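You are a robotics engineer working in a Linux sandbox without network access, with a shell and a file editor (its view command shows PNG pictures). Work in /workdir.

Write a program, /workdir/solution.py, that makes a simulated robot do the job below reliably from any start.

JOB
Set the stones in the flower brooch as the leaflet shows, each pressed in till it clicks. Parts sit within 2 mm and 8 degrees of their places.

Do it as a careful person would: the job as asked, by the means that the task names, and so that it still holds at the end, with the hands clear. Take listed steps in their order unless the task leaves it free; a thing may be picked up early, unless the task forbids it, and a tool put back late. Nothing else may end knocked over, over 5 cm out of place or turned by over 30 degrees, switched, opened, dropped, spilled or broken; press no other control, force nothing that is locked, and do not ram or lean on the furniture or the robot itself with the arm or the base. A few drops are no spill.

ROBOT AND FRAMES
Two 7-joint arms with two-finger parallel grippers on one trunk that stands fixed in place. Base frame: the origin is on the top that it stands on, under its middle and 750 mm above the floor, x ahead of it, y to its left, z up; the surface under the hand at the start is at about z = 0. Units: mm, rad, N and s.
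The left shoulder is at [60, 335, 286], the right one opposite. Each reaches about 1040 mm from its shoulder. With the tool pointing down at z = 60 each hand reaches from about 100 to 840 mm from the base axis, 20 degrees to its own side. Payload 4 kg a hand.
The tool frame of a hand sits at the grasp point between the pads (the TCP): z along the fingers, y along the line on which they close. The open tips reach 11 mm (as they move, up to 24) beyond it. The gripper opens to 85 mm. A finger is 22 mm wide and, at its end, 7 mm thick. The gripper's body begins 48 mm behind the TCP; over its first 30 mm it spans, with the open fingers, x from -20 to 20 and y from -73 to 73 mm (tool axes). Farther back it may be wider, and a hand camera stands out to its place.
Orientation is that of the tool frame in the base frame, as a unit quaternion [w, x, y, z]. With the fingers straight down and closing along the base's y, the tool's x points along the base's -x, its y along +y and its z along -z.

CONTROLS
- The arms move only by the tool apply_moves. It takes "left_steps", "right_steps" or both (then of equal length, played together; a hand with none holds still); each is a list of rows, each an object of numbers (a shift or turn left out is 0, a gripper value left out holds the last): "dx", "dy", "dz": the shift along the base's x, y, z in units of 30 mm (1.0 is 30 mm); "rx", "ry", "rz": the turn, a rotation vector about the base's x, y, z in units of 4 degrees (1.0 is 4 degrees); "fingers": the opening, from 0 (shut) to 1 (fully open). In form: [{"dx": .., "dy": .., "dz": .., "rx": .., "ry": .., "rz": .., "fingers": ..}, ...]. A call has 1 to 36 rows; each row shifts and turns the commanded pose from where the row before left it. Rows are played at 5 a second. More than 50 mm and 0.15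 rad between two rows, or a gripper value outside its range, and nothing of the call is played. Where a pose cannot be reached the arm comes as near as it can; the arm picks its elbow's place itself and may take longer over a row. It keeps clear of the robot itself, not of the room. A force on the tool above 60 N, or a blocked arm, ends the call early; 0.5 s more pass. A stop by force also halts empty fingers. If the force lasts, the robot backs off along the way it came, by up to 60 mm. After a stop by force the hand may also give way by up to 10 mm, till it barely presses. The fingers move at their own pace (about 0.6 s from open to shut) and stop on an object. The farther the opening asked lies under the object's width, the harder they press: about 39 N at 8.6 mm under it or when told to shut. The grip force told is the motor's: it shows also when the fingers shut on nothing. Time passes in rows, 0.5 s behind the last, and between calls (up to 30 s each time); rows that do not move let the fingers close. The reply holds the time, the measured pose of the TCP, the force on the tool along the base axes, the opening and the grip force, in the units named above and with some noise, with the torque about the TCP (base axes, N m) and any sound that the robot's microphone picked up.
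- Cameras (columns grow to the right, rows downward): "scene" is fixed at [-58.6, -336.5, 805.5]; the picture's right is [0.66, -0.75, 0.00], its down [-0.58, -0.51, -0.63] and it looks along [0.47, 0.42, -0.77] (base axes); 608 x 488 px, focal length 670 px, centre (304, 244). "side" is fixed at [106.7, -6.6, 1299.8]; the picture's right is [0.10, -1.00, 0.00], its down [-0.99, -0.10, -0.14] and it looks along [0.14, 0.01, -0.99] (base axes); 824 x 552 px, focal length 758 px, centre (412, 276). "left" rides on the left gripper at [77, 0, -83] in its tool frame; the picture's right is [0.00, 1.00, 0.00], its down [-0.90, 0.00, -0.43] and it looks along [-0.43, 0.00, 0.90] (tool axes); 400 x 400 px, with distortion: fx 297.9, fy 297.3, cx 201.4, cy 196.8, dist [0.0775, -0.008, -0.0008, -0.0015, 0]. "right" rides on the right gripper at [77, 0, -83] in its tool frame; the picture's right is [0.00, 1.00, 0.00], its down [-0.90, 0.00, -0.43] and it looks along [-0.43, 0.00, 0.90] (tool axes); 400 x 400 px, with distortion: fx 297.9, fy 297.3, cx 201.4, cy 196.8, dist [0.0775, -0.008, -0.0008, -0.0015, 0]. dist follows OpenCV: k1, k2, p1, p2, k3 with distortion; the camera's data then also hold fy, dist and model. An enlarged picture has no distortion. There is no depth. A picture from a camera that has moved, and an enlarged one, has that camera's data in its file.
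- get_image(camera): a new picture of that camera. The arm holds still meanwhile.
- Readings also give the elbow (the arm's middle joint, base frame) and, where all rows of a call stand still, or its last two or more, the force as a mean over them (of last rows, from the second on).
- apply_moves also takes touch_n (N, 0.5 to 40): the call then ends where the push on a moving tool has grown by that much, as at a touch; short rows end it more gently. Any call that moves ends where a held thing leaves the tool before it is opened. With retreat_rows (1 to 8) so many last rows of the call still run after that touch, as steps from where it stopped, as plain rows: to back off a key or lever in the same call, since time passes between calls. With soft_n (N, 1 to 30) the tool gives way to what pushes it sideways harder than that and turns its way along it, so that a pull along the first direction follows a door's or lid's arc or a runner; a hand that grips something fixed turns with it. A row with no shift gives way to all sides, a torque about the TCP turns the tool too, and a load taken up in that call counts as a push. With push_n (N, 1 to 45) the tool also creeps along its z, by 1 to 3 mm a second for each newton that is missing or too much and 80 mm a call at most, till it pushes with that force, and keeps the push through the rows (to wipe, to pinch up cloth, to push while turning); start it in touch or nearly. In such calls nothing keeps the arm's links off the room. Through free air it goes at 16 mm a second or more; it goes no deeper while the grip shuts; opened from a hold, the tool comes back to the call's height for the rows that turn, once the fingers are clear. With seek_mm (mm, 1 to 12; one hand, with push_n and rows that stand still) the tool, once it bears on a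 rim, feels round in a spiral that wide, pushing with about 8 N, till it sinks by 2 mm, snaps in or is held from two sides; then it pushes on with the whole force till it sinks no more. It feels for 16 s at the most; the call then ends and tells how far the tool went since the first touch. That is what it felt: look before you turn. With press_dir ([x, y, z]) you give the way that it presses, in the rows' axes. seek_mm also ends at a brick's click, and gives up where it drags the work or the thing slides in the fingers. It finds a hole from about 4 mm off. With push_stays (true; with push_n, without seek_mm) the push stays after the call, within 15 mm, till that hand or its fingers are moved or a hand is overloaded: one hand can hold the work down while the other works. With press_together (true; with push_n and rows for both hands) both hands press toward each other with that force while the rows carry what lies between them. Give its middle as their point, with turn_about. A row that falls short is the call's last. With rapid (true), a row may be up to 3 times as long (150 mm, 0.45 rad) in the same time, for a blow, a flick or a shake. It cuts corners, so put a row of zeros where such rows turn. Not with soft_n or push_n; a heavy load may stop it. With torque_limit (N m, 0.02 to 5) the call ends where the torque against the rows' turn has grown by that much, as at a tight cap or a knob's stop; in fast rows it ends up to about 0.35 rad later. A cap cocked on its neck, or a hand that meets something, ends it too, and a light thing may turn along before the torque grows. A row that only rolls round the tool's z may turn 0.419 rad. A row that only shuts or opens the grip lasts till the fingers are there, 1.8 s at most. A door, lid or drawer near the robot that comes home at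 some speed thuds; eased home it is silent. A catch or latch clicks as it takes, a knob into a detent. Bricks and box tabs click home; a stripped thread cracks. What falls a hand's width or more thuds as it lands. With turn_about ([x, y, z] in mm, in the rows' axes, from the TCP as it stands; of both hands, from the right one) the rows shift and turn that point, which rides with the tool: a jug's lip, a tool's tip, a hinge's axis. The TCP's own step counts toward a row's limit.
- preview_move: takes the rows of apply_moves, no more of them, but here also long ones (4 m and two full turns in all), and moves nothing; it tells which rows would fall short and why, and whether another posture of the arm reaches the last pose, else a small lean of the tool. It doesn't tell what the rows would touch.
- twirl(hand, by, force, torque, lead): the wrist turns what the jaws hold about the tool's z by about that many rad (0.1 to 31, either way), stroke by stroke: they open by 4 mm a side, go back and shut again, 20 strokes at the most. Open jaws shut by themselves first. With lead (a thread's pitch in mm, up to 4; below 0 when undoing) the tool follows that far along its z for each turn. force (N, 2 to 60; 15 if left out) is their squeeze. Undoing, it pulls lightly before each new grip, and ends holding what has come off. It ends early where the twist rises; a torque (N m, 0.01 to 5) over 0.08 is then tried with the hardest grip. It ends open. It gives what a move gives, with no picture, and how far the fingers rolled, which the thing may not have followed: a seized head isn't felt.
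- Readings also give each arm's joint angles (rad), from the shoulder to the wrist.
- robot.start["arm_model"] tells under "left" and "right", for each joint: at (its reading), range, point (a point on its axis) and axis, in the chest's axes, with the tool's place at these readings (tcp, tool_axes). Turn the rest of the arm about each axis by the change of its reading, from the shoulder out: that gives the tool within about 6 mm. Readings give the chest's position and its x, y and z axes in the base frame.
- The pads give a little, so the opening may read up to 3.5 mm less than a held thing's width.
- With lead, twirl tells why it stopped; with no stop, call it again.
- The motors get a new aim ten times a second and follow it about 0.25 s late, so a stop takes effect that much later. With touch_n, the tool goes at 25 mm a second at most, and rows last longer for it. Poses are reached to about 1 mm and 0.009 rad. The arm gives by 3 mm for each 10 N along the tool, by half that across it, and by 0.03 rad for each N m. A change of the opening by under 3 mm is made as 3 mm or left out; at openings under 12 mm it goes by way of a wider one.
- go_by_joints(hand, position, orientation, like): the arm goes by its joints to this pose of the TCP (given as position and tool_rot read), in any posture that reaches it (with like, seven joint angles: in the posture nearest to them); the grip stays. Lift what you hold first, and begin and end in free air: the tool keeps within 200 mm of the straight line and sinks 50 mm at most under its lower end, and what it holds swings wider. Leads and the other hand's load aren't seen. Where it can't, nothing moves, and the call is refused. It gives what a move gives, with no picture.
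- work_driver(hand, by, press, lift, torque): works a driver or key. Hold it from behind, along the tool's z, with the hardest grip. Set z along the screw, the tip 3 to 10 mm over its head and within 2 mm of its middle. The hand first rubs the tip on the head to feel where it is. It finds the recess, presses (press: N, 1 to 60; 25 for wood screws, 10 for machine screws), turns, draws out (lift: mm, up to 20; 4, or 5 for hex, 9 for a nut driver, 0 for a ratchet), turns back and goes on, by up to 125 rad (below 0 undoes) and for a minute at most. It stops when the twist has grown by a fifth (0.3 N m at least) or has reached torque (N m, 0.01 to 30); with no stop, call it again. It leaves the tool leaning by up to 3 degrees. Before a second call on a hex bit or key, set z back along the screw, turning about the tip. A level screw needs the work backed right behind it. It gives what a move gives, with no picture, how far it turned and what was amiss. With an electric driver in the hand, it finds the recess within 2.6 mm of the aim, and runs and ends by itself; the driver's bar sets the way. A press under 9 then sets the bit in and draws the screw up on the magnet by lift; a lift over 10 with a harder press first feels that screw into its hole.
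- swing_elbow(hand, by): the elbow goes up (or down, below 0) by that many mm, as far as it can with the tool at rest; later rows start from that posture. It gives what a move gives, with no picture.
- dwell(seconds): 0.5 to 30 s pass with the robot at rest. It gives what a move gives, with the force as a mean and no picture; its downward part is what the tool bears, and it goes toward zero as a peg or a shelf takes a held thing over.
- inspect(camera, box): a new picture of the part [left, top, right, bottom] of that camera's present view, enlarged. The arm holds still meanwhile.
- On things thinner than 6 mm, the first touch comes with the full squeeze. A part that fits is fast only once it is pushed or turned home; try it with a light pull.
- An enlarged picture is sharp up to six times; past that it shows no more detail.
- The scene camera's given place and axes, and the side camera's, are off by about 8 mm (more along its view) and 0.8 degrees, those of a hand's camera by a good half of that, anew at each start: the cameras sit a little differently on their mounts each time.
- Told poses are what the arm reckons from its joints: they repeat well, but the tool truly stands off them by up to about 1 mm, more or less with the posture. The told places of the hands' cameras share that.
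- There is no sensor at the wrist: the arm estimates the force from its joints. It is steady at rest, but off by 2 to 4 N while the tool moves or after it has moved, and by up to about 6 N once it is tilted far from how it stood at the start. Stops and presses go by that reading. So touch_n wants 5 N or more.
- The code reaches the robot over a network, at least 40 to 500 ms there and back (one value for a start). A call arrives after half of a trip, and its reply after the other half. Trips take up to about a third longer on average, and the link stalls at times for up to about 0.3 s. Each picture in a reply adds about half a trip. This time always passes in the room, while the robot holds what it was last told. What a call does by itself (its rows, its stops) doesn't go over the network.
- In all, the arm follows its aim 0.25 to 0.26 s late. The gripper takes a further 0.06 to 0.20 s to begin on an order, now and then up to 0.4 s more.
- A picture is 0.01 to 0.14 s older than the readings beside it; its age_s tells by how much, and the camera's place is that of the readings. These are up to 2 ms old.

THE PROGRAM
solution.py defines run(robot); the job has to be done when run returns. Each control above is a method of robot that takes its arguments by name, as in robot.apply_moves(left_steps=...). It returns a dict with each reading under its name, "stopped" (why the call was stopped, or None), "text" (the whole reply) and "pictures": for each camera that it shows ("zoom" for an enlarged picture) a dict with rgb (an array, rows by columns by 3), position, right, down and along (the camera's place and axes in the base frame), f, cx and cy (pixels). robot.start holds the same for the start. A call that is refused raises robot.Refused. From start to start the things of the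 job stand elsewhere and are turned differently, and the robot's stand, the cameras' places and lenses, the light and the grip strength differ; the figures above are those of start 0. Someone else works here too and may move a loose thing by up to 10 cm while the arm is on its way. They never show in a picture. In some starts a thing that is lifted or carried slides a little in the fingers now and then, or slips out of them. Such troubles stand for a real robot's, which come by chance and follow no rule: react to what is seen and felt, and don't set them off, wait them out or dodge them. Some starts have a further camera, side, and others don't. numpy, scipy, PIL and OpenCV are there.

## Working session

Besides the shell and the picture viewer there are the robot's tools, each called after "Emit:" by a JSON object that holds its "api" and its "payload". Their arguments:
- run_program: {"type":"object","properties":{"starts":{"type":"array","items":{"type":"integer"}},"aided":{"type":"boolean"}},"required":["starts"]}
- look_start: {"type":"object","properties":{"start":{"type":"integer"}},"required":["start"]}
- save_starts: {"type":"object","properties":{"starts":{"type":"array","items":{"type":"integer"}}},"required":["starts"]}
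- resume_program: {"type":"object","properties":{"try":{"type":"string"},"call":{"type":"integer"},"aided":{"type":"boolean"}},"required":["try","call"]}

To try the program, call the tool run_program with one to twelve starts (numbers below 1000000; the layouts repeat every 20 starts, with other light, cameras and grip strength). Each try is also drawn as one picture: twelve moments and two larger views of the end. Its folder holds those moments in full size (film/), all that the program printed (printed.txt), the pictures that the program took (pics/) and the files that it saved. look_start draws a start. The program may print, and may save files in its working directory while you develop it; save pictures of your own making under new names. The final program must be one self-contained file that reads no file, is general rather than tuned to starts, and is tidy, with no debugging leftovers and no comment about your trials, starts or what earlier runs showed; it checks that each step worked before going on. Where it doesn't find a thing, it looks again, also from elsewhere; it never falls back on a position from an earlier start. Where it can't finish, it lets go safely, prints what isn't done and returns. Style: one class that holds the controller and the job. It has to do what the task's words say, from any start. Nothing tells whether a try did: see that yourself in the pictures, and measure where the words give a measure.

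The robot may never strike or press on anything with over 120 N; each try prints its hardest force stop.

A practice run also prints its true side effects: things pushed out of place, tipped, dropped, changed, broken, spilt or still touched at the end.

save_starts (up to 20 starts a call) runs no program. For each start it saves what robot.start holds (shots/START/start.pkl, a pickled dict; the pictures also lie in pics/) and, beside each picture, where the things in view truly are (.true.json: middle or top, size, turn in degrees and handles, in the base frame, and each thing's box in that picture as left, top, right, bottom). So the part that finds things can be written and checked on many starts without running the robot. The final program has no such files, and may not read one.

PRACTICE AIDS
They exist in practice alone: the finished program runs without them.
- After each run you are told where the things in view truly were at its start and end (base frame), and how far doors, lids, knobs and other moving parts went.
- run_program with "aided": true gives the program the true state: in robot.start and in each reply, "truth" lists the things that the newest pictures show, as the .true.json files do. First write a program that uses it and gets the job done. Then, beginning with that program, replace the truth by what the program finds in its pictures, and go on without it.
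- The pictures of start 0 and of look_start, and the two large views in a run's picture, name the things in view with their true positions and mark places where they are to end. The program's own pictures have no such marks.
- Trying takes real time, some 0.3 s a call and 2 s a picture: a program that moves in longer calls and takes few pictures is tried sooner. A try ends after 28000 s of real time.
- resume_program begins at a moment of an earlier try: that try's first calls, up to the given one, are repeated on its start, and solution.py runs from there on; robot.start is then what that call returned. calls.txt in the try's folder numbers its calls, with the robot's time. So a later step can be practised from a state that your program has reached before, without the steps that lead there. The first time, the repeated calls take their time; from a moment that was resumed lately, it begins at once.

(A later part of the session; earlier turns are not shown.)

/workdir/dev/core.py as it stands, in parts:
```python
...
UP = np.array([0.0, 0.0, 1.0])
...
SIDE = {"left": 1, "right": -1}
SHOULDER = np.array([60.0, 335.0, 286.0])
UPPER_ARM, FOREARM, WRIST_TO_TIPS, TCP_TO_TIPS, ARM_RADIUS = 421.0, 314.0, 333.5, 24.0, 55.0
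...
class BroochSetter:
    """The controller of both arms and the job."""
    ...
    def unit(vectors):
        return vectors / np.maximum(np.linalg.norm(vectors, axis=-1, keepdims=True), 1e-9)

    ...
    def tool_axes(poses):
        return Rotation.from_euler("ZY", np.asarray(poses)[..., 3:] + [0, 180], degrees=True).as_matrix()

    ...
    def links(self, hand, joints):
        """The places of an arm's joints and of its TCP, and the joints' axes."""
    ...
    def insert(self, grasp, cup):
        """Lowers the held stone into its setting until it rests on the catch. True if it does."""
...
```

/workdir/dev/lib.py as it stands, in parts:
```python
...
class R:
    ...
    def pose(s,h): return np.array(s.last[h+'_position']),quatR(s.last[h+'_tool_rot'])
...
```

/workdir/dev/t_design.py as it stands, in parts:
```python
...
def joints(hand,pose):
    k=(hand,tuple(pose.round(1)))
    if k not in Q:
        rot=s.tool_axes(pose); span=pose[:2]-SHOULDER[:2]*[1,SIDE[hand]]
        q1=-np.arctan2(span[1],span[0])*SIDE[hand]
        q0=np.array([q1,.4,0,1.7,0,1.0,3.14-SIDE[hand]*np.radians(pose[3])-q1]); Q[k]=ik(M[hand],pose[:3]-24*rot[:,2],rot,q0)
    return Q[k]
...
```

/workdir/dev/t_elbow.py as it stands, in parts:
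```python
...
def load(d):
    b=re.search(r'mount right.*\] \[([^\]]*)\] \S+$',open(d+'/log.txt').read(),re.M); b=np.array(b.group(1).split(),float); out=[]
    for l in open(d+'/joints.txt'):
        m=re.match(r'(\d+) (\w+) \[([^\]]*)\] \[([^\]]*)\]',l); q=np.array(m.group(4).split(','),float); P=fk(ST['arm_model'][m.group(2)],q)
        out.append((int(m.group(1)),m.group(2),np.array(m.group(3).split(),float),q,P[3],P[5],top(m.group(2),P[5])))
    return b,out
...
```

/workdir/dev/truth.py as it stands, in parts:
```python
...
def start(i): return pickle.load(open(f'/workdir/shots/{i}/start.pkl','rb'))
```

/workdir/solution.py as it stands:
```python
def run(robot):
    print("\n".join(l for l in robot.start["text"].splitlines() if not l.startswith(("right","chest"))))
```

Emit:
{"api": "resume_program", "payload": {"try": "025_start402", "call": 248}}

```text
start 402: the program ran to its end; ended at 418 s after 0 calls; force stops 0; side effects: brooch petal is still touched; picture: runs/028_start402/film.png
truly, at the start (base frame, mm): petal stone middle [458.0, 117.0, 6.0], turned 106.0 degrees; petal stone middle [198.0, 84.0, 18.0], turned 103.0 degrees; petal stone middle [395.0, -125.0, 18.0], turned -165.0 degrees; petal stone middle [391.0, 88.0, 18.0], turned 131.0 degrees; petal stone middle [318.0, 121.0, 18.0], turned -20.0 degrees; petal stone middle [392.0, 247.0, 6.0], turned -112.0 degrees; centre stone middle [302.0, 82.0, 18.0], turned 123.0 degrees; leaf stone middle [212.0, -209.0, 18.0], turned -54.0 degrees; brooch frame middle [286.0, -50.0, 33.0], turned -90.0 degrees; brooch leaflet middle [576.0, -7.0, 133.0], turned -90.0 degrees; brooch work board middle [300.0, -50.0, 17.0], turned -90.0 degrees; bead hank middle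 [593.0, 405.0, 17.0], turned 4.0 degrees; sample bead tub middle [590.0, 450.0, 23.0], turned -86.0 degrees; bead hank middle [587.0, 495.0, 17.0], turned 4.0 degrees
truly, at the end (base frame, mm): petal stone middle [341.0, -254.0, 41.0], turned -137.0 degrees; petal stone middle [198.0, 84.0, 18.0], turned 103.0 degrees; petal stone middle [331.0, -36.0, 37.0], turned 180.0 degrees; petal stone middle [391.0, 88.0, 18.0], turned 131.0 degrees; petal stone middle [280.0, -36.0, 37.0], turned 30.0 degrees; petal stone middle [392.0, 247.0, 6.0], turned -112.0 degrees; centre stone middle [302.0, 82.0, 18.0], turned 123.0 degrees; leaf stone middle [212.0, -209.0, 18.0], turned -54.0 degrees; brooch frame middle [287.0, -50.0, 33.0], turned -90.0 degrees; brooch work board middle [300.0, -50.0, 17.0], turned -90.0 degrees; brooch leaflet middle [576.0, -7.0, 133.0], turned -90.0 degrees; pink t-shirt middle [275.0, -588.0, 26.0], its own corners (two of the hem, then the upper outer ends) [[220.0, -611.0, 6.0], [246.0, -564.0, 2.0], [284.0, -621.0, 1.0], [274.0, -442.0, 7.0]], the middle of its top edge [315.0, -550.0, 2.0], 20% lying open; spare tape roll middle [600.0, -570.0, 24.0], turned 90.0 degrees
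clock: 418.1
left_position: [352.5, -243.1, 53.6]
left_tool_rot: [-0.404, -0.345, 0.831, -0.167]
left_force: [0.0, 3.1, -2.5]
left_moment: [-0.26, 0.34, 0.42]
left_grip_width: 17.9
left_gripper_force: 29.3
left_joint angles: [0.312, 1.395, -1.018, 1.147, 0.124, 0.909, 1.6]
left_elbow: [456.0, 210.9, 365.1]
left joints allow a turn about the tool's z of: [1.92, -5.236]
```

Emit:
{"api": "resume_program", "payload": {"try": "025_start402", "call": 253}}

```text
start 402: the program ran to its end; ended at 428 s after 0 calls; force stops 0; side effects: none; picture: runs/029_start402/film.png
truly, at the start (base frame, mm): petal stone middle [458.0, 117.0, 6.0], turned 106.0 degrees; petal stone middle [198.0, 84.0, 18.0], turned 103.0 degrees; petal stone middle [395.0, -125.0, 18.0], turned -165.0 degrees; petal stone middle [391.0, 88.0, 18.0], turned 131.0 degrees; petal stone middle [318.0, 121.0, 18.0], turned -20.0 degrees; petal stone middle [392.0, 247.0, 6.0], turned -112.0 degrees; centre stone middle [302.0, 82.0, 18.0], turned 123.0 degrees; leaf stone middle [212.0, -209.0, 18.0], turned -54.0 degrees; brooch frame middle [286.0, -50.0, 33.0], turned -90.0 degrees; brooch leaflet middle [576.0, -7.0, 133.0], turned -90.0 degrees; brooch work board middle [300.0, -50.0, 17.0], turned -90.0 degrees; bead hank middle [593.0, 405.0, 17.0], turned 4.0 degrees; sample bead tub middle [590.0, 450.0, 23.0], turned -86.0 degrees; bead hank middle [587.0, 495.0, 17.0], turned 4.0 degrees
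truly, at the end (base frame, mm): petal stone middle [345.0, -250.0, 18.0], turned -137.0 degrees; petal stone middle [198.0, 84.0, 18.0], turned 103.0 degrees; petal stone middle [331.0, -36.0, 37.0], turned 180.0 degrees; petal stone middle [280.0, -36.0, 37.0], turned 30.0 degrees; petal stone middle [392.0, 247.0, 6.0], turned -112.0 degrees; centre stone middle [302.0, 82.0, 18.0], turned 123.0 degrees; leaf stone middle [212.0, -209.0, 18.0], turned -54.0 degrees; brooch frame middle [287.0, -50.0, 33.0], turned -90.0 degrees; brooch work board middle [300.0, -50.0, 17.0], turned -90.0 degrees; brooch leaflet middle [576.0, -7.0, 133.0], turned -90.0 degrees; pink t-shirt middle [275.0, -588.0, 26.0], its own corners (two of the hem, then the upper outer ends) [[220.0, -611.0, 6.0], [246.0, -564.0, 2.0], [284.0, -621.0, 1.0], [274.0, -442.0, 7.0]], the middle of its top edge [315.0, -550.0, 2.0], 20% lying open; spare tape roll middle [600.0, -570.0, 24.0], turned 90.0 degrees
clock: 427.6
left_position: [352.7, -242.5, 76.0]
left_tool_rot: [-0.403, -0.343, 0.832, -0.166]
left_force: [-0.2, 2.0, -3.6]
left_moment: [-0.1, 0.23, 0.33]
left_grip_width: 25.6
left_gripper_force: 0.1
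left_joint angles: [0.583, 1.133, -0.276, 1.169, -0.756, 1.082, 2.091]
left_elbow: [381.0, 125.9, 466.1]
left hand out of reach, approached as far as the arm can: row 1
```

Emit:
{"api": "resume_program", "payload": {"try": "025_start402", "call": 254}}

```text
start 402: the program ran to its end; ended at 433 s after 0 calls; force stops 0; side effects: none; picture: runs/030_start402/film.png
truly, at the start (base frame, mm): petal stone middle [458.0, 117.0, 6.0], turned 106.0 degrees; petal stone middle [198.0, 84.0, 18.0], turned 103.0 degrees; petal stone middle [395.0, -125.0, 18.0], turned -165.0 degrees; petal stone middle [391.0, 88.0, 18.0], turned 131.0 degrees; petal stone middle [318.0, 121.0, 18.0], turned -20.0 degrees; petal stone middle [392.0, 247.0, 6.0], turned -112.0 degrees; centre stone middle [302.0, 82.0, 18.0], turned 123.0 degrees; leaf stone middle [212.0, -209.0, 18.0], turned -54.0 degrees; brooch frame middle [286.0, -50.0, 33.0], turned -90.0 degrees; brooch leaflet middle [576.0, -7.0, 133.0], turned -90.0 degrees; brooch work board middle [300.0, -50.0, 17.0], turned -90.0 degrees; bead hank middle [593.0, 405.0, 17.0], turned 4.0 degrees; sample bead tub middle [590.0, 450.0, 23.0], turned -86.0 degrees; bead hank middle [587.0, 495.0, 17.0], turned 4.0 degrees
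truly, at the end (base frame, mm): petal stone middle [345.0, -250.0, 18.0], turned -137.0 degrees; petal stone middle [198.0, 84.0, 18.0], turned 103.0 degrees; petal stone middle [331.0, -36.0, 37.0], turned 180.0 degrees; petal stone middle [391.0, 88.0, 18.0], turned 131.0 degrees; petal stone middle [280.0, -36.0, 37.0], turned 30.0 degrees; petal stone middle [392.0, 247.0, 6.0], turned -112.0 degrees; centre stone middle [302.0, 82.0, 18.0], turned 123.0 degrees; leaf stone middle [212.0, -209.0, 18.0], turned -54.0 degrees; bead hank middle [593.0, 405.0, 17.0], turned 4.0 degrees; sample bead tub middle [590.0, 450.0, 23.0], turned -86.0 degrees; bead hank middle [587.0, 495.0, 17.0], turned 4.0 degrees
clock: 432.5
left_position: [469.7, 379.9, 414.3]
left_tool_rot: [-0.002, -0.34, 0.94, 0.0]
left_force: [0.2, 0.1, -0.9]
left_moment: [0.1, 0.03, 0.03]
left_grip_width: 25.6
left_gripper_force: 0.1
left_joint angles: [-0.051, 0.241, 0.103, 1.237, -0.024, 1.669, 2.595]
left_elbow: [160.0, 339.9, 694.1]
left joints allow a turn about the tool's z of: [0.524, -6.283]
```

Emit:
{"api": "resume_program", "payload": {"try": "025_start402", "call": 247}}

```text
start 402: the program ran to its end; ended at 415 s after 0 calls; force stops 0; side effects: brooch petal is still touched; picture: runs/031_start402/film.png
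truly, at the start (base frame, mm): petal stone middle [458.0, 117.0, 6.0], turned 106.0 degrees; petal stone middle [198.0, 84.0, 18.0], turned 103.0 degrees; petal stone middle [395.0, -125.0, 18.0], turned -165.0 degrees; petal stone middle [391.0, 88.0, 18.0], turned 131.0 degrees; petal stone middle [318.0, 121.0, 18.0], turned -20.0 degrees; petal stone middle [392.0, 247.0, 6.0], turned -112.0 degrees; centre stone middle [302.0, 82.0, 18.0], turned 123.0 degrees; leaf stone middle [212.0, -209.0, 18.0], turned -54.0 degrees; brooch frame middle [286.0, -50.0, 33.0], turned -90.0 degrees; brooch leaflet middle [576.0, -7.0, 133.0], turned -90.0 degrees; brooch work board middle [300.0, -50.0, 17.0], turned -90.0 degrees; bead hank middle [593.0, 405.0, 17.0], turned 4.0 degrees; sample bead tub middle [590.0, 450.0, 23.0], turned -86.0 degrees; bead hank middle [587.0, 495.0, 17.0], turned 4.0 degrees
truly, at the end (base frame, mm): petal stone middle [245.0, -161.0, 41.0], turned 24.0 degrees; petal stone middle [198.0, 84.0, 18.0], turned 103.0 degrees; petal stone middle [391.0, 88.0, 18.0], turned 131.0 degrees; petal stone middle [280.0, -36.0, 37.0], turned 30.0 degrees; petal stone middle [392.0, 247.0, 6.0], turned -112.0 degrees; centre stone middle [302.0, 82.0, 18.0], turned 123.0 degrees; leaf stone middle [212.0, -209.0, 18.0], turned -54.0 degrees; brooch frame middle [287.0, -50.0, 33.0], turned -90.0 degrees; brooch work board middle [300.0, -50.0, 17.0], turned -90.0 degrees; brooch leaflet middle [576.0, -7.0, 133.0], turned -90.0 degrees; pink t-shirt middle [275.0, -588.0, 26.0], its own corners (two of the hem, then the upper outer ends) [[220.0, -611.0, 6.0], [246.0, -564.0, 2.0], [284.0, -621.0, 1.0], [274.0, -442.0, 7.0]], the middle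 of its top edge [315.0, -550.0, 2.0], 20% lying open
clock: 414.5
left_position: [236.0, -163.9, 58.7]
left_tool_rot: [0.258, -0.131, 0.957, 0.036]
left_force: [-1.0, 1.0, -3.3]
left_moment: [0.0, -0.5, -0.23]
left_grip_width: 17.9
left_gripper_force: 29.3
left_joint angles: [1.335, 0.906, -0.321, 1.508, 0.871, 1.115, 0.768]
left_elbow: [142.0, 10.9, 547.1]
left hand out of reach, approached as far as the arm can: row 1
```

```bash
cd /workdir; cp dev/core.py solution.py; paste runs/025_start402/calls.txt runs/026_start402/calls.txt | awk '{ if ($4!=$8 && !d) {d=NR; print "diverge at", NR} }'; paste runs/025_start402/calls.txt runs/026_start402/calls.txt | sed -n '150,245p' | awk '{print $1,$2,$4,"|",$6,$8}' | column -c 200; cat runs/025_start402/pics/235_zoom.json | cut -c1-600; grep -E "== try|plan" runs/026_start402/log.txt | head -12 | cut -c1-200
```

```text
diverge at 148
{"position": [277.7, -153.0, 199.7], "right": [-0.2596, 0.9657, -0.004], "down": [0.8719, 0.2362, 0.4288], "along": [0.4151, 0.1078, -0.9034], "f": 306.6, "cx": 200.7, "cy": 196.6, "age_s": 0.025}
[73]   plan ('right', [394.9, -123.4, 16.4, -135.3, 0.0], 28.0, 'SET', [329.6, -34.3, 36.9, -150.0, 0.0], 0.0) 0.2s
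[94] == try 0 pink True filled t=138
[104]   plan ('left', [317.3, 120.0, 16.5, 100.1, 0.0], 28.0, 'SET', [279.8, -36.3, 37.3, 149.9, 0.0], 0.0) 0.2s
[125] == try 1 pink True filled t=186
[133]   plan ('left', [461.6, 122.5, 8.5, 61.2, -45.0], 27.4, 'PUT', [259.6, -155.8, 21.1, 15.0, 52.0], 11.2) 1.6s
[143] == try 2 pink True  t=223
[151]   plan ('left', [239.0, -161.7, 22.7, 15.0, 52.0], 27.4, 'PUT', [259.6, -155.8, 20.2, 15.0, -45.0], 10.9) 1.5s
[161] == try 2 pink True  t=256
[169]   plan ('left', [263.5, -155.7, 19.0, 194.7, -30.0], 27.4, 'PUT', [339.6, -155.7, 21.1, 195.0, 52.0], 3.5) 2.7s
[179] == try 2 pink True  t=294
[192]   plan ('right', [334.2, -155.4, 16.4, -90.0, 0.0], 28.0, 'SET', [305.1, -77.3, 36.7, -90.1, 0.0], 0.0) 0.2s
[213] == try 2 pink True filled t=347bash: column: command not found
```

```bash
cd /workdir; python - <<'E'
import json,glob,os
L=[l.split() for l in open('runs/025_start402/calls.txt')]
t0=0
for l in L:
    n,t,name=int(l[0]),float(l[1]),l[3]
    if name!='inspect' and name!='preview_move' and t-t0>3.4 and n>76: print(n,round(t-t0,1),end=' | ')
    t0=t
print()
for f in sorted(glob.glob('runs/025_start402/pics/*_zoom.json')):
    n=int(os.path.basename(f)[:3])
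    if 120<n<330:
        j=json.load(open(f)); print(n,[round(x) for x in j['position']],[round(x,2) for x in j['along']],end='; ')
E
```

```text
92 3.9 | 96 4.3 | 106 3.6 | 123 3.7 | 135 6.1 | 140 4.9 | 141 3.6 | 154 3.5 | 162 4.4 | 175 4.5 | 176 3.5 | 211 4.5 | 212 3.6 | 224 9.3 | 229 4.3 | 242 6.1 | 248 3.6 | 249 3.6 | 254 5.0 | 281 3.9 | 310 3.6 | 312 4.8 | 316 3.9 | 343 4.0 | 355 3.7 | 360 3.7 | 372 3.9 | 401 4.0 | 426 3.8 | 439 4.6 | 447 4.1 | 460 4.1 | 473 4.6 | 481 3.6 | 498 3.9 | 500 4.7 | 504 4.3 | 
122 [317, 119, 200] [0.37, 0.21, -0.9]; 123 [317, 119, 200] [0.37, 0.21, -0.9]; 125 [221, 62, 180] [0.37, 0.21, -0.9]; 130 [330, 44, 162] [-0.08, 0.42, -0.9]; 136 [316, -59, 166] [-0.37, 0.22, -0.9]; 137 [316, -59, 166] [-0.37, 0.22, -0.9]; 144 [346, -75, 184] [-0.37, 0.22, -0.9]; 155 [411, 106, 182] [-0.17, -0.05, -0.98]; 156 [411, 106, 182] [-0.17, -0.05, -0.98]; 158 [521, 135, 192] [-0.17, -0.05, -0.98]; 163 [386, -16, 56] [0.45, 0.83, -0.33]; 176 [258, -160, 199] [0.42, 0.11, -0.9]; 179 [410, 101, 432] [0.01, 0.01, -1.0]; 182 [170, 100, 431] [-0.16, -0.03, -0.99]; 186 [418, -138, 424] [0.0, -0.01, -1.0]; 188 [178, -134, 424] [-0.16, 0.02, -0.99]; 195 [245, -159, 200] [0.31, 0.3, -0.9]; 196 [245, -159, 200] [0.31, 0.3, -0.9]; 198 [166, -238, 181] [0.31, 0.3, -0.9]; 203 [301, -145, 172] [-0.43, -0.11, -0.9]; 215 [261, -159, 200] [0.43, 0.0, -0.9]; 216 [261, -159, 200] [0.43, 0.0, -0.9]; 218 [149, -159, 180] [0.43, 0.0, -0.9]; 224 [326, -126, 173] [-0.38, -0.22, -0.9]; 235 [278, -153, 200] [0.42, 0.11, -0.9]; 236 [278, -153, 200] [0.42, 0.11, -0.9]; 238 [169, -182, 180] [0.42, 0.11, -0.9]; 242 [340, -122, 173] [-0.4, -0.19, -0.9]; 255 [263, -159, 200] [0.43, 0.0, -0.9]; 256 [263, -159, 200] [0.43, 0.0, -0.9]; 258 [150, -159, 181] [0.43, 0.0, -0.9]; 262 [218, -172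, 172] [0.43, 0.11, -0.89]; 275 [257, -155, 200] [-0.42, 0.11, -0.9]; 276 [257, -155, 200] [-0.42, 0.11, -0.9]; 278 [366, -185, 179] [-0.42, 0.11, -0.9]; 282 [122, -196, 107] [0.8, 0.22, -0.56]; 299 [344, -261, 196] [0.11, -0.42, -0.9]; 300 [344, -261, 196] [0.11, -0.42, -0.9]; 302 [316, -154, 177] [0.11, -0.42, -0.9]; 306 [336, -169, 161] [0.05, -0.43, -0.9]; 311 [305, -32, 165] [-0.0, -0.43, -0.9]; 312 [305, -32, 165] [-0.0, -0.43, -0.9]; 319 [306, 0, 184] [0.0, -0.43, -0.9]; 329 [202, 78, 196] [0.11, -0.42, -0.9]; 
```

```bash
cd /workdir; cat > solution.py <<'E'
def run(robot):
    print("\n".join(l for l in robot.start["text"].splitlines() if not l.startswith(("chest",)) and not any(w in l for w in ("_force","_moment","_rot","allow"))))
E
```

```text
(no output)
```

Emit:
{"api": "resume_program", "payload": {"try": "025_start402", "call": 242}}

```text
start 402: the program ran to its end; ended at 407 s after 0 calls; force stops 0; side effects: none; picture: runs/032_start402/film.png
truly, at the start (base frame, mm): petal stone middle [458.0, 117.0, 6.0], turned 106.0 degrees; petal stone middle [198.0, 84.0, 18.0], turned 103.0 degrees; petal stone middle [395.0, -125.0, 18.0], turned -165.0 degrees; petal stone middle [391.0, 88.0, 18.0], turned 131.0 degrees; petal stone middle [318.0, 121.0, 18.0], turned -20.0 degrees; petal stone middle [392.0, 247.0, 6.0], turned -112.0 degrees; centre stone middle [302.0, 82.0, 18.0], turned 123.0 degrees; leaf stone middle [212.0, -209.0, 18.0], turned -54.0 degrees; brooch frame middle [286.0, -50.0, 33.0], turned -90.0 degrees; brooch leaflet middle [576.0, -7.0, 133.0], turned -90.0 degrees; brooch work board middle [300.0, -50.0, 17.0], turned -90.0 degrees; bead hank middle [593.0, 405.0, 17.0], turned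 4.0 degrees; sample bead tub middle [590.0, 450.0, 23.0], turned -86.0 degrees; bead hank middle [587.0, 495.0, 17.0], turned 4.0 degrees
truly, at the end (base frame, mm): petal stone middle [254.0, -158.0, 21.0], turned 30.0 degrees; petal stone middle [198.0, 84.0, 18.0], turned 103.0 degrees; petal stone middle [331.0, -36.0, 37.0], turned 180.0 degrees; petal stone middle [391.0, 88.0, 18.0], turned 131.0 degrees; petal stone middle [280.0, -36.0, 37.0], turned 30.0 degrees; petal stone middle [392.0, 247.0, 6.0], turned -112.0 degrees; centre stone middle [302.0, 82.0, 18.0], turned 123.0 degrees; leaf stone middle [212.0, -209.0, 18.0], turned -54.0 degrees; brooch frame middle [287.0, -50.0, 33.0], turned -90.0 degrees; brooch work board middle [300.0, -50.0, 17.0], turned -90.0 degrees; brooch leaflet middle [576.0, -7.0, 133.0], turned -90.0 degrees; pink t-shirt middle [275.0, -588.0, 26.0], its own corners (two of the hem, then the upper outer ends) [[220.0, -611.0, 6.0], [246.0, -564.0, 2.0], [284.0, -621.0, 1.0], [274.0, -442.0, 7.0]], the middle of its top edge [315.0, -550.0, 2.0], 20% lying open
clock: 406.9
left_position: [226.6, -166.4, 73.0]
left_grip_width: 27.6
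left_joint angles: [1.121, 1.018, -0.787, 1.484, 1.157, 1.403, 0.607]
left_elbow: [221.0, 12.9, 511.1]
right_position: [470.0, -380.3, 414.0]
right_grip_width: 0.0
right_joint angles: [-0.538, 0.293, -0.602, 1.22, 0.162, 1.677, 2.407]
right_elbow: [158.0, -396.1, 690.1]
```

Emit:
{"api": "resume_program", "payload": {"try": "025_start402", "call": 224}}

```text
start 402: the program ran to its end; ended at 369 s after 0 calls; force stops 0; side effects: none; picture: runs/033_start402/film.png
truly, at the start (base frame, mm): petal stone middle [458.0, 117.0, 6.0], turned 106.0 degrees; petal stone middle [198.0, 84.0, 18.0], turned 103.0 degrees; petal stone middle [395.0, -125.0, 18.0], turned -165.0 degrees; petal stone middle [391.0, 88.0, 18.0], turned 131.0 degrees; petal stone middle [318.0, 121.0, 18.0], turned -20.0 degrees; petal stone middle [392.0, 247.0, 6.0], turned -112.0 degrees; centre stone middle [302.0, 82.0, 18.0], turned 123.0 degrees; leaf stone middle [212.0, -209.0, 18.0], turned -54.0 degrees; brooch frame middle [286.0, -50.0, 33.0], turned -90.0 degrees; brooch leaflet middle [576.0, -7.0, 133.0], turned -90.0 degrees; brooch work board middle [300.0, -50.0, 17.0], turned -90.0 degrees; bead hank middle [593.0, 405.0, 17.0], turned 4.0 degrees; sample bead tub middle [590.0, 450.0, 23.0], turned -86.0 degrees; bead hank middle [587.0, 495.0, 17.0], turned 4.0 degrees
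truly, at the end (base frame, mm): petal stone middle [277.0, -156.0, 18.0], turned 15.0 degrees; petal stone middle [198.0, 84.0, 18.0], turned 103.0 degrees; petal stone middle [331.0, -36.0, 37.0], turned 180.0 degrees; petal stone middle [391.0, 88.0, 18.0], turned 131.0 degrees; petal stone middle [280.0, -36.0, 37.0], turned 30.0 degrees; petal stone middle [392.0, 247.0, 6.0], turned -112.0 degrees; centre stone middle [302.0, 82.0, 18.0], turned 123.0 degrees; leaf stone middle [212.0, -209.0, 18.0], turned -54.0 degrees; brooch frame middle [287.0, -50.0, 33.0], turned -90.0 degrees; brooch work board middle [300.0, -50.0, 17.0], turned -90.0 degrees; brooch leaflet middle [576.0, -7.0, 133.0], turned -90.0 degrees; pink t-shirt middle [275.0, -588.0, 26.0], its own corners (two of the hem, then the upper outer ends) [[220.0, -611.0, 6.0], [246.0, -564.0, 2.0], [284.0, -621.0, 1.0], [274.0, -442.0, 7.0]], the middle of its top edge [315.0, -550.0, 2.0], 20% lying open
clock: 369.2
left_position: [236.3, -167.2, 59.9]
left_grip_width: 28.3
left_joint angles: [1.78, 1.056, 0.192, 1.414, 0.74, 1.176, -2.389]
left_elbow: [-11.0, -30.1, 492.1]
right_position: [470.0, -380.3, 413.9]
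right_grip_width: 0.0
right_joint angles: [-0.538, 0.293, -0.602, 1.22, 0.162, 1.677, 2.407]
right_elbow: [158.0, -396.1, 690.1]
```

Emit:
{"api": "resume_program", "payload": {"try": "025_start402", "call": 175}}

```text
start 402: the program ran to its end; ended at 278 s after 0 calls; force stops 0; side effects: brooch petal is still touched; picture: runs/034_start402/film.png
truly, at the start (base frame, mm): petal stone middle [458.0, 117.0, 6.0], turned 106.0 degrees; petal stone middle [198.0, 84.0, 18.0], turned 103.0 degrees; petal stone middle [395.0, -125.0, 18.0], turned -165.0 degrees; petal stone middle [391.0, 88.0, 18.0], turned 131.0 degrees; petal stone middle [318.0, 121.0, 18.0], turned -20.0 degrees; petal stone middle [392.0, 247.0, 6.0], turned -112.0 degrees; centre stone middle [302.0, 82.0, 18.0], turned 123.0 degrees; leaf stone middle [212.0, -209.0, 18.0], turned -54.0 degrees; brooch frame middle [286.0, -50.0, 33.0], turned -90.0 degrees; brooch leaflet middle [576.0, -7.0, 133.0], turned -90.0 degrees; brooch work board middle [300.0, -50.0, 17.0], turned -90.0 degrees; bead hank middle [593.0, 405.0, 17.0], turned 4.0 degrees; sample bead tub middle [590.0, 450.0, 23.0], turned -86.0 degrees; bead hank middle [587.0, 495.0, 17.0], turned 4.0 degrees
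truly, at the end (base frame, mm): petal stone middle [262.0, -155.0, 48.0], turned 97.0 degrees; petal stone middle [198.0, 84.0, 18.0], turned 103.0 degrees; petal stone middle [331.0, -36.0, 37.0], turned 180.0 degrees; petal stone middle [391.0, 88.0, 18.0], turned 131.0 degrees; petal stone middle [280.0, -36.0, 37.0], turned 30.0 degrees; petal stone middle [392.0, 247.0, 6.0], turned -112.0 degrees; centre stone middle [302.0, 82.0, 18.0], turned 123.0 degrees; leaf stone middle [212.0, -209.0, 18.0], turned -54.0 degrees; brooch frame middle [287.0, -50.0, 33.0], turned -90.0 degrees; brooch work board middle [300.0, -50.0, 17.0], turned -90.0 degrees; brooch leaflet middle [576.0, -7.0, 133.0], turned -90.0 degrees; pink t-shirt middle [275.0, -588.0, 26.0], its own corners (two of the hem, then the upper outer ends) [[220.0, -611.0, 6.0], [246.0, -564.0, 2.0], [284.0, -621.0, 1.0], [274.0, -442.0, 7.0]], the middle of its top edge [315.0, -550.0, 2.0], 20% lying open
clock: 278.1
left_position: [242.3, -155.7, 55.9]
left_grip_width: 17.2
left_joint angles: [1.478, 0.929, -0.265, 1.705, 1.213, 1.11, 0.576]
left_elbow: [97.0, -4.1, 539.1]
right_position: [469.9, -380.4, 413.9]
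right_grip_width: 0.0
right_joint angles: [-0.538, 0.293, -0.602, 1.22, 0.162, 1.677, 2.407]
right_elbow: [158.0, -396.1, 690.1]
```

Emit:
{"api": "resume_program", "payload": {"try": "025_start402", "call": 226}}

```text
start 402: the program ran to its end; ended at 372 s after 0 calls; force stops 0; side effects: none; picture: runs/035_start402/film.png
truly, at the start (base frame, mm): petal stone middle [458.0, 117.0, 6.0], turned 106.0 degrees; petal stone middle [198.0, 84.0, 18.0], turned 103.0 degrees; petal stone middle [395.0, -125.0, 18.0], turned -165.0 degrees; petal stone middle [391.0, 88.0, 18.0], turned 131.0 degrees; petal stone middle [318.0, 121.0, 18.0], turned -20.0 degrees; petal stone middle [392.0, 247.0, 6.0], turned -112.0 degrees; centre stone middle [302.0, 82.0, 18.0], turned 123.0 degrees; leaf stone middle [212.0, -209.0, 18.0], turned -54.0 degrees; brooch frame middle [286.0, -50.0, 33.0], turned -90.0 degrees; brooch leaflet middle [576.0, -7.0, 133.0], turned -90.0 degrees; brooch work board middle [300.0, -50.0, 17.0], turned -90.0 degrees; bead hank middle [593.0, 405.0, 17.0], turned 4.0 degrees; sample bead tub middle [590.0, 450.0, 23.0], turned -86.0 degrees; bead hank middle [587.0, 495.0, 17.0], turned 4.0 degrees
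truly, at the end (base frame, mm): petal stone middle [277.0, -156.0, 18.0], turned 15.0 degrees; petal stone middle [198.0, 84.0, 18.0], turned 103.0 degrees; petal stone middle [331.0, -36.0, 37.0], turned 180.0 degrees; petal stone middle [391.0, 88.0, 18.0], turned 131.0 degrees; petal stone middle [280.0, -36.0, 37.0], turned 30.0 degrees; petal stone middle [392.0, 247.0, 6.0], turned -112.0 degrees; centre stone middle [302.0, 82.0, 18.0], turned 123.0 degrees; leaf stone middle [212.0, -209.0, 18.0], turned -54.0 degrees; brooch frame middle [287.0, -50.0, 33.0], turned -90.0 degrees; brooch work board middle [300.0, -50.0, 17.0], turned -90.0 degrees; brooch leaflet middle [576.0, -7.0, 133.0], turned -90.0 degrees; pink t-shirt middle [275.0, -588.0, 26.0], its own corners (two of the hem, then the upper outer ends) [[220.0, -611.0, 6.0], [246.0, -564.0, 2.0], [284.0, -621.0, 1.0], [274.0, -442.0, 7.0]], the middle of its top edge [315.0, -550.0, 2.0], 20% lying open
clock: 372.1
left_position: [266.0, -159.4, 36.5]
left_grip_width: 28.3
left_joint angles: [1.744, 1.087, 0.215, 1.449, 0.768, 1.094, -2.41]
left_elbow: [1.0, -39.1, 480.1]
right_position: [470.0, -380.4, 413.9]
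right_grip_width: 0.0
right_joint angles: [-0.538, 0.293, -0.602, 1.22, 0.162, 1.677, 2.407]
right_elbow: [158.0, -396.1, 690.1]
```

Emit:
{"api": "resume_program", "payload": {"try": "025_start402", "call": 229}}

```text
start 402: the program ran to its end; ended at 379 s after 0 calls; force stops 0; side effects: brooch petal is still touched; picture: runs/036_start402/film.png
truly, at the start (base frame, mm): petal stone middle [458.0, 117.0, 6.0], turned 106.0 degrees; petal stone middle [198.0, 84.0, 18.0], turned 103.0 degrees; petal stone middle [395.0, -125.0, 18.0], turned -165.0 degrees; petal stone middle [391.0, 88.0, 18.0], turned 131.0 degrees; petal stone middle [318.0, 121.0, 18.0], turned -20.0 degrees; petal stone middle [392.0, 247.0, 6.0], turned -112.0 degrees; centre stone middle [302.0, 82.0, 18.0], turned 123.0 degrees; leaf stone middle [212.0, -209.0, 18.0], turned -54.0 degrees; brooch frame middle [286.0, -50.0, 33.0], turned -90.0 degrees; brooch leaflet middle [576.0, -7.0, 133.0], turned -90.0 degrees; brooch work board middle [300.0, -50.0, 17.0], turned -90.0 degrees; bead hank middle [593.0, 405.0, 17.0], turned 4.0 degrees; sample bead tub middle [590.0, 450.0, 23.0], turned -86.0 degrees; bead hank middle [587.0, 495.0, 17.0], turned 4.0 degrees
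truly, at the end (base frame, mm): petal stone middle [258.0, -157.0, 45.0], turned -163.0 degrees; petal stone middle [198.0, 84.0, 18.0], turned 103.0 degrees; petal stone middle [331.0, -36.0, 37.0], turned 180.0 degrees; petal stone middle [391.0, 88.0, 18.0], turned 131.0 degrees; petal stone middle [280.0, -36.0, 37.0], turned 30.0 degrees; centre stone middle [302.0, 82.0, 18.0], turned 123.0 degrees; leaf stone middle [212.0, -209.0, 18.0], turned -54.0 degrees; brooch frame middle [287.0, -50.0, 33.0], turned -90.0 degrees; brooch work board middle [300.0, -50.0, 17.0], turned -90.0 degrees; brooch leaflet middle [576.0, -7.0, 133.0], turned -90.0 degrees; pink t-shirt middle [275.0, -588.0, 26.0], its own corners (two of the hem, then the upper outer ends) [[220.0, -611.0, 6.0], [246.0, -564.0, 2.0], [284.0, -621.0, 1.0], [274.0, -442.0, 7.0]], the middle of its top edge [315.0, -550.0, 2.0], 20% lying open
clock: 379.3
left_position: [275.7, -152.0, 54.4]
left_grip_width: 17.9
left_joint angles: [0.478, 1.182, -0.684, 1.232, -0.056, 1.18, -1.131]
left_elbow: [407.0, 157.9, 449.1]
right_position: [470.1, -380.3, 413.9]
right_grip_width: 0.0
right_joint angles: [-0.538, 0.293, -0.602, 1.22, 0.162, 1.677, 2.407]
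right_elbow: [158.0, -396.1, 690.1]
```

```bash
cd /workdir; sed -n '158,224p' runs/025_start402/calls.txt | awk '{printf "%s:%s:%s ", $1,$2,substr($4,1,3)}'; echo; cat > dev/t_mast.py <<'E'
import sys,glob,re,pickle,numpy as np
sys.path.insert(0,'/workdir/dev')
from core import *
st=pickle.load(open(sorted(glob.glob('/workdir/shots/*/start.pkl'))[0],'rb'))
s=BroochSetter.__new__(BroochSetter); s.robot=SimpleNamespace(start=st)
def gap(hand,j):
    p,_=s.links(hand,np.array(j))
    pts=np.vstack([p[1]+np.outer(np.linspace(0,1,20),p[3]-p[1]),p[3]+np.outer(np.linspace(0,1,20),p[5]-p[3])])
    d=np.hypot(pts[:,0]+(pts[:,2]-100)*0.25,pts[:,1])*np.cos(np.arctan(.25))-22
    return d.min(),d.argmin(),p[3].round()
print(gap('left',[1.78, 1.056, 0.192, 1.414, 0.74, 1.176, -2.389]))
res=[]
for f in sorted(glob.glob('/workdir/runs/02[0-6]*/joints.txt')):
    best=(1e9,)
    for l in open(f):
        m=re.match(r'(\d+) (\w+) (\[.*?\]) (\[.*?\])',l)
        g=gap(m[2],eval(m[4]))
        if g[0]<best[0]: best=(round(g[0]),g[1],g[2],m[1],m[2],m[3])
    res.append((best,f.split('/')[-2]))
for r in sorted(res,key=lambda r:r[0][0])[:12]: print(r)
print(len(res))
E
python dev/t_mast.py
```

```text
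158:245.4:ins 159:245.7:pre 160:248.9:app 161:249.3:pre 162:253.7:app 163:255.4:app 164:255.5:ins 165:255.7:ins 166:257.7:app 167:257.8:ins 168:263.1:pre 169:264.6:app 170:267.8:app 171:268.0:ins 172:270.7:app 173:271.9:app 174:273.6:app 175:278.1:app 176:281.6:app 177:282.8:app 178:284.9:app 179:285.3:pre 180:287.9:app 181:289.3:app 182:289.4:ins 183:289.7:ins 184:291.6:app 185:291.8:ins 186:297.0:pre 187:297.1:pre 188:298.6:app 189:302.0:app 190:302.2:ins 191:304.9:app 192:306.3:app 193:308.0:app 194:310.5:app 195:311.8:app 196:313.6:app 197:314.0:pre 198:315.8:app 199:317.1:app 200:317.2:ins 201:317.4:ins 202:319.4:app 203:319.5:ins 204:324.7:pre 205:326.2:app 206:329.4:app 207:329.6:ins 208:332.3:app 209:333.6:app 210:335.2:app 211:339.7:app 212:343.3:app 213:344.6:app 214:346.6:app 215:347.0:pre 216:349.6:app 217:350.9:app 218:351.0:ins 219:351.4:ins 220:353.3:app 221:353.4:ins 222:358.5:pre 223:359.9:app 224:369.2:app 
(np.float64(64.24826165876495), np.int64(18), array([-11., -30., 492.]))
((62, np.int64(17), array([ -8., -44., 467.]), '195', 'left', '[ 340. -154.   21.  195.   52.]'), '021_start322')
((62, np.int64(17), array([-10., -40., 473.]), '197', 'left', '[ 341. -155.   31.  195.   52.]'), '023_start342')
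((62, np.int64(17), array([-11., -37., 480.]), '271', 'left', '[ 218. -154.   21.  195.   52.]'), '024_start374')
((63, np.int64(18), array([-12., -30., 491.]), '231', 'left', '[ 260. -156.   39.  195.   52.]'), '024_start355')
((63, np.int64(17), array([ -9.,  39., 477.]), '256', 'right', '[ 219.  156.   20. -195.   52.]'), '024_start369')
((64, np.int64(17), array([ -9.,  37., 480.]), '290', 'right', '[ 261.  155.   21. -195.   52.]'), '021_start321')
((64, np.int64(18), array([-11., -31., 491.]), '260', 'left', '[ 220. -154.   39.  195.   52.]'), '022_start334')
((64, np.int64(18), array([-11., -30., 493.]), '353', 'left', '[ 261. -154.   39.  195.   52.]'), '022_start335')
((64, np.int64(17), array([ -9., -37., 480.]), '232', 'left', '[ 260. -156.   21.  195.   52.]'), '023_start355')
((65, np.int64(18), array([-10.,  30., 493.]), '313', 'right', '[ 211.  163.   46. -194.   52.]'), '022_start329')
((65, np.int64(17), array([ -8., -37., 480.]), '160', 'left', '[ 260. -155.   21.  195.   52.]'), '024_start362')
((65, np.int64(18), array([-10., -30., 492.]), '250', 'left', '[ 261. -154.   39.  195.   52.]'), '024_start375')
32
```

Emit:
{"api": "resume_program", "payload": {"try": "025_start402", "call": 211}}

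```text
start 402: the program ran to its end; ended at 342 s after 0 calls; force stops 0; side effects: brooch petal is still touched; picture: runs/037_start402/film.png
truly, at the start (base frame, mm): petal stone middle [458.0, 117.0, 6.0], turned 106.0 degrees; petal stone middle [198.0, 84.0, 18.0], turned 103.0 degrees; petal stone middle [395.0, -125.0, 18.0], turned -165.0 degrees; petal stone middle [391.0, 88.0, 18.0], turned 131.0 degrees; petal stone middle [318.0, 121.0, 18.0], turned -20.0 degrees; petal stone middle [392.0, 247.0, 6.0], turned -112.0 degrees; centre stone middle [302.0, 82.0, 18.0], turned 123.0 degrees; leaf stone middle [212.0, -209.0, 18.0], turned -54.0 degrees; brooch frame middle [286.0, -50.0, 33.0], turned -90.0 degrees; brooch leaflet middle [576.0, -7.0, 133.0], turned -90.0 degrees; brooch work board middle [300.0, -50.0, 17.0], turned -90.0 degrees; bead hank middle [593.0, 405.0, 17.0], turned 4.0 degrees; sample bead tub middle [590.0, 450.0, 23.0], turned -86.0 degrees; bead hank middle [587.0, 495.0, 17.0], turned 4.0 degrees
truly, at the end (base frame, mm): petal stone middle [243.0, -168.0, 80.0], turned 71.0 degrees; petal stone middle [198.0, 84.0, 18.0], turned 103.0 degrees; petal stone middle [331.0, -36.0, 37.0], turned 180.0 degrees; petal stone middle [391.0, 88.0, 18.0], turned 131.0 degrees; petal stone middle [280.0, -36.0, 37.0], turned 30.0 degrees; petal stone middle [392.0, 247.0, 6.0], turned -112.0 degrees; centre stone middle [302.0, 82.0, 18.0], turned 123.0 degrees; leaf stone middle [212.0, -209.0, 18.0], turned -54.0 degrees; brooch frame middle [287.0, -50.0, 33.0], turned -90.0 degrees; brooch work board middle [300.0, -50.0, 17.0], turned -90.0 degrees; brooch leaflet middle [576.0, -7.0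, 133.0], turned -90.0 degrees; pink t-shirt middle [275.0, -588.0, 26.0], its own corners (two of the hem, then the upper outer ends) [[220.0, -611.0, 6.0], [246.0, -564.0, 2.0], [284.0, -621.0, 1.0], [274.0, -442.0, 7.0]], the middle of its top edge [315.0, -550.0, 2.0], 20% lying open
clock: 342.3
left_position: [223.2, -166.3, 84.2]
left_grip_width: 17.6
left_joint angles: [1.773, 1.25, -0.145, 1.609, 1.435, 1.627, 0.309]
left_elbow: [-15.0, -62.1, 419.1]
right_position: [470.0, -380.2, 414.1]
right_grip_width: 0.0
right_joint angles: [-0.538, 0.293, -0.602, 1.22, 0.162, 1.677, 2.407]
right_elbow: [158.0, -396.1, 690.1]
```

```bash
cd /workdir; cp dev/core.py solution.py; cat > dev/t_mast2.py <<'E'
import sys,glob,re,pickle,numpy as np,collections
sys.path.insert(0,'/workdir/dev')
from core import *
st=pickle.load(open(sorted(glob.glob('/workdir/shots/*/start.pkl'))[0],'rb'))
s=BroochSetter.__new__(BroochSetter); s.robot=SimpleNamespace(start=st)
def mast(p): return np.hypot(p[...,0]+(p[...,2]-100)*0.25,p[...,1])-22
def top(hand,pose):
    rot=s.tool_axes(pose); sh=SHOULDER*[1,SIDE[hand],1]
    span=pose[:3]-WRIST_TO_TIPS*rot[:,2]-sh; L=np.linalg.norm(span); al=span/L
    ah=(UPPER_ARM**2-FOREARM**2+L**2)/(2*L); up=s.unit(UP-al*al[2])
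    return sh+al*ah+up*np.sqrt(max(UPPER_ARM**2-ah**2,0)), sh+span
rows=[]
for f in sorted(glob.glob('/workdir/runs/02[0-6]*/joints.txt')):
    for l in open(f):
        m=re.match(r'(\d+) (\w+) (\[.*?\]) (\[.*?\])',l)
        p,_=s.links(m[2],np.array(eval(m[4]))); pose=np.array(m[3][1:-1].split(),float)
        e,w=top(m[2],pose)
        rows.append((mast(p[3]),mast((p[3]+p[5])/2),mast(e),mast((e+w)/2),m[2],pose,f.split('/')[-2]))
print(len(rows))
a=np.array([r[:4] for r in rows])
for lo,hi in ((0,70),(70,90),(90,120),(120,150),(150,200)):
    k=(a[:,:2].min(1)>=lo)&(a[:,:2].min(1)<hi)
    print(lo,hi,k.sum(),'top elbow gap',np.percentile(a[k,2],[0,25,50,75,100]).round() if k.any() else '', 'runs',len({r[6] for r,x in zip(rows,k) if x}))
for lo,hi in ((0,100),(100,130),(130,160),(160,200)):
    k=(a[:,2]>=lo)&(a[:,2]<hi)
    c=collections.Counter((r[4],int(r[5][3]//15*15),int(r[5][4])) for r,x in zip(rows,k) if x)
    print('top',lo,hi,k.sum(),'actual',np.percentile(a[k,0],[0,25,50,75,100]).round() if k.any() else '',c.most_common(7))
E
python dev/t_mast2.py
```

```text
5634
0 70 3 top elbow gap [ 75.  77.  78.  91. 104.] runs 3
70 90 55 top elbow gap [ 41.  78. 103. 108. 218.] runs 15
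90 120 42 top elbow gap [ 96. 153. 158. 223. 242.] runs 18
120 150 48 top elbow gap [ 78. 133. 241. 246. 265.] runs 29
150 200 71 top elbow gap [123. 208. 227. 280. 301.] runs 30
top 0 100 28 actual [ 69.  73.  75.  81. 150.] [(('right', -195, 52), 10), (('left', 15, -45), 6), (('left', 195, 52), 6), (('right', -15, -45), 3), (('right', -180, 52), 3)]
top 100 130 44 actual [ 69.  73.  78. 134. 201.] [(('left', 195, 52), 21), (('left', 15, -45), 9), (('right', -195, 52), 5), (('right', -15, -45), 3), (('left', 0, -45), 3), (('left', 180, 52), 2), (('left', 75, 0), 1)]
top 130 160 33 actual [ 70.  82. 103. 195. 245.] [(('left', 195, 52), 20), (('left', 15, 0), 4), (('left', 60, 0), 3), (('left', 75, 0), 2), (('left', 30, 0), 1), (('left', 0, 0), 1), (('right', -210, 52), 1)]
top 160 200 22 actual [106. 187. 264. 310. 344.] [(('right', -15, -20), 6), (('left', 180, 0), 3), (('right', 0, -20), 3), (('left', 0, -10), 3), (('left', 15, 0), 2), (('right', 15, 0), 1), (('right', -135, 20), 1)]
```

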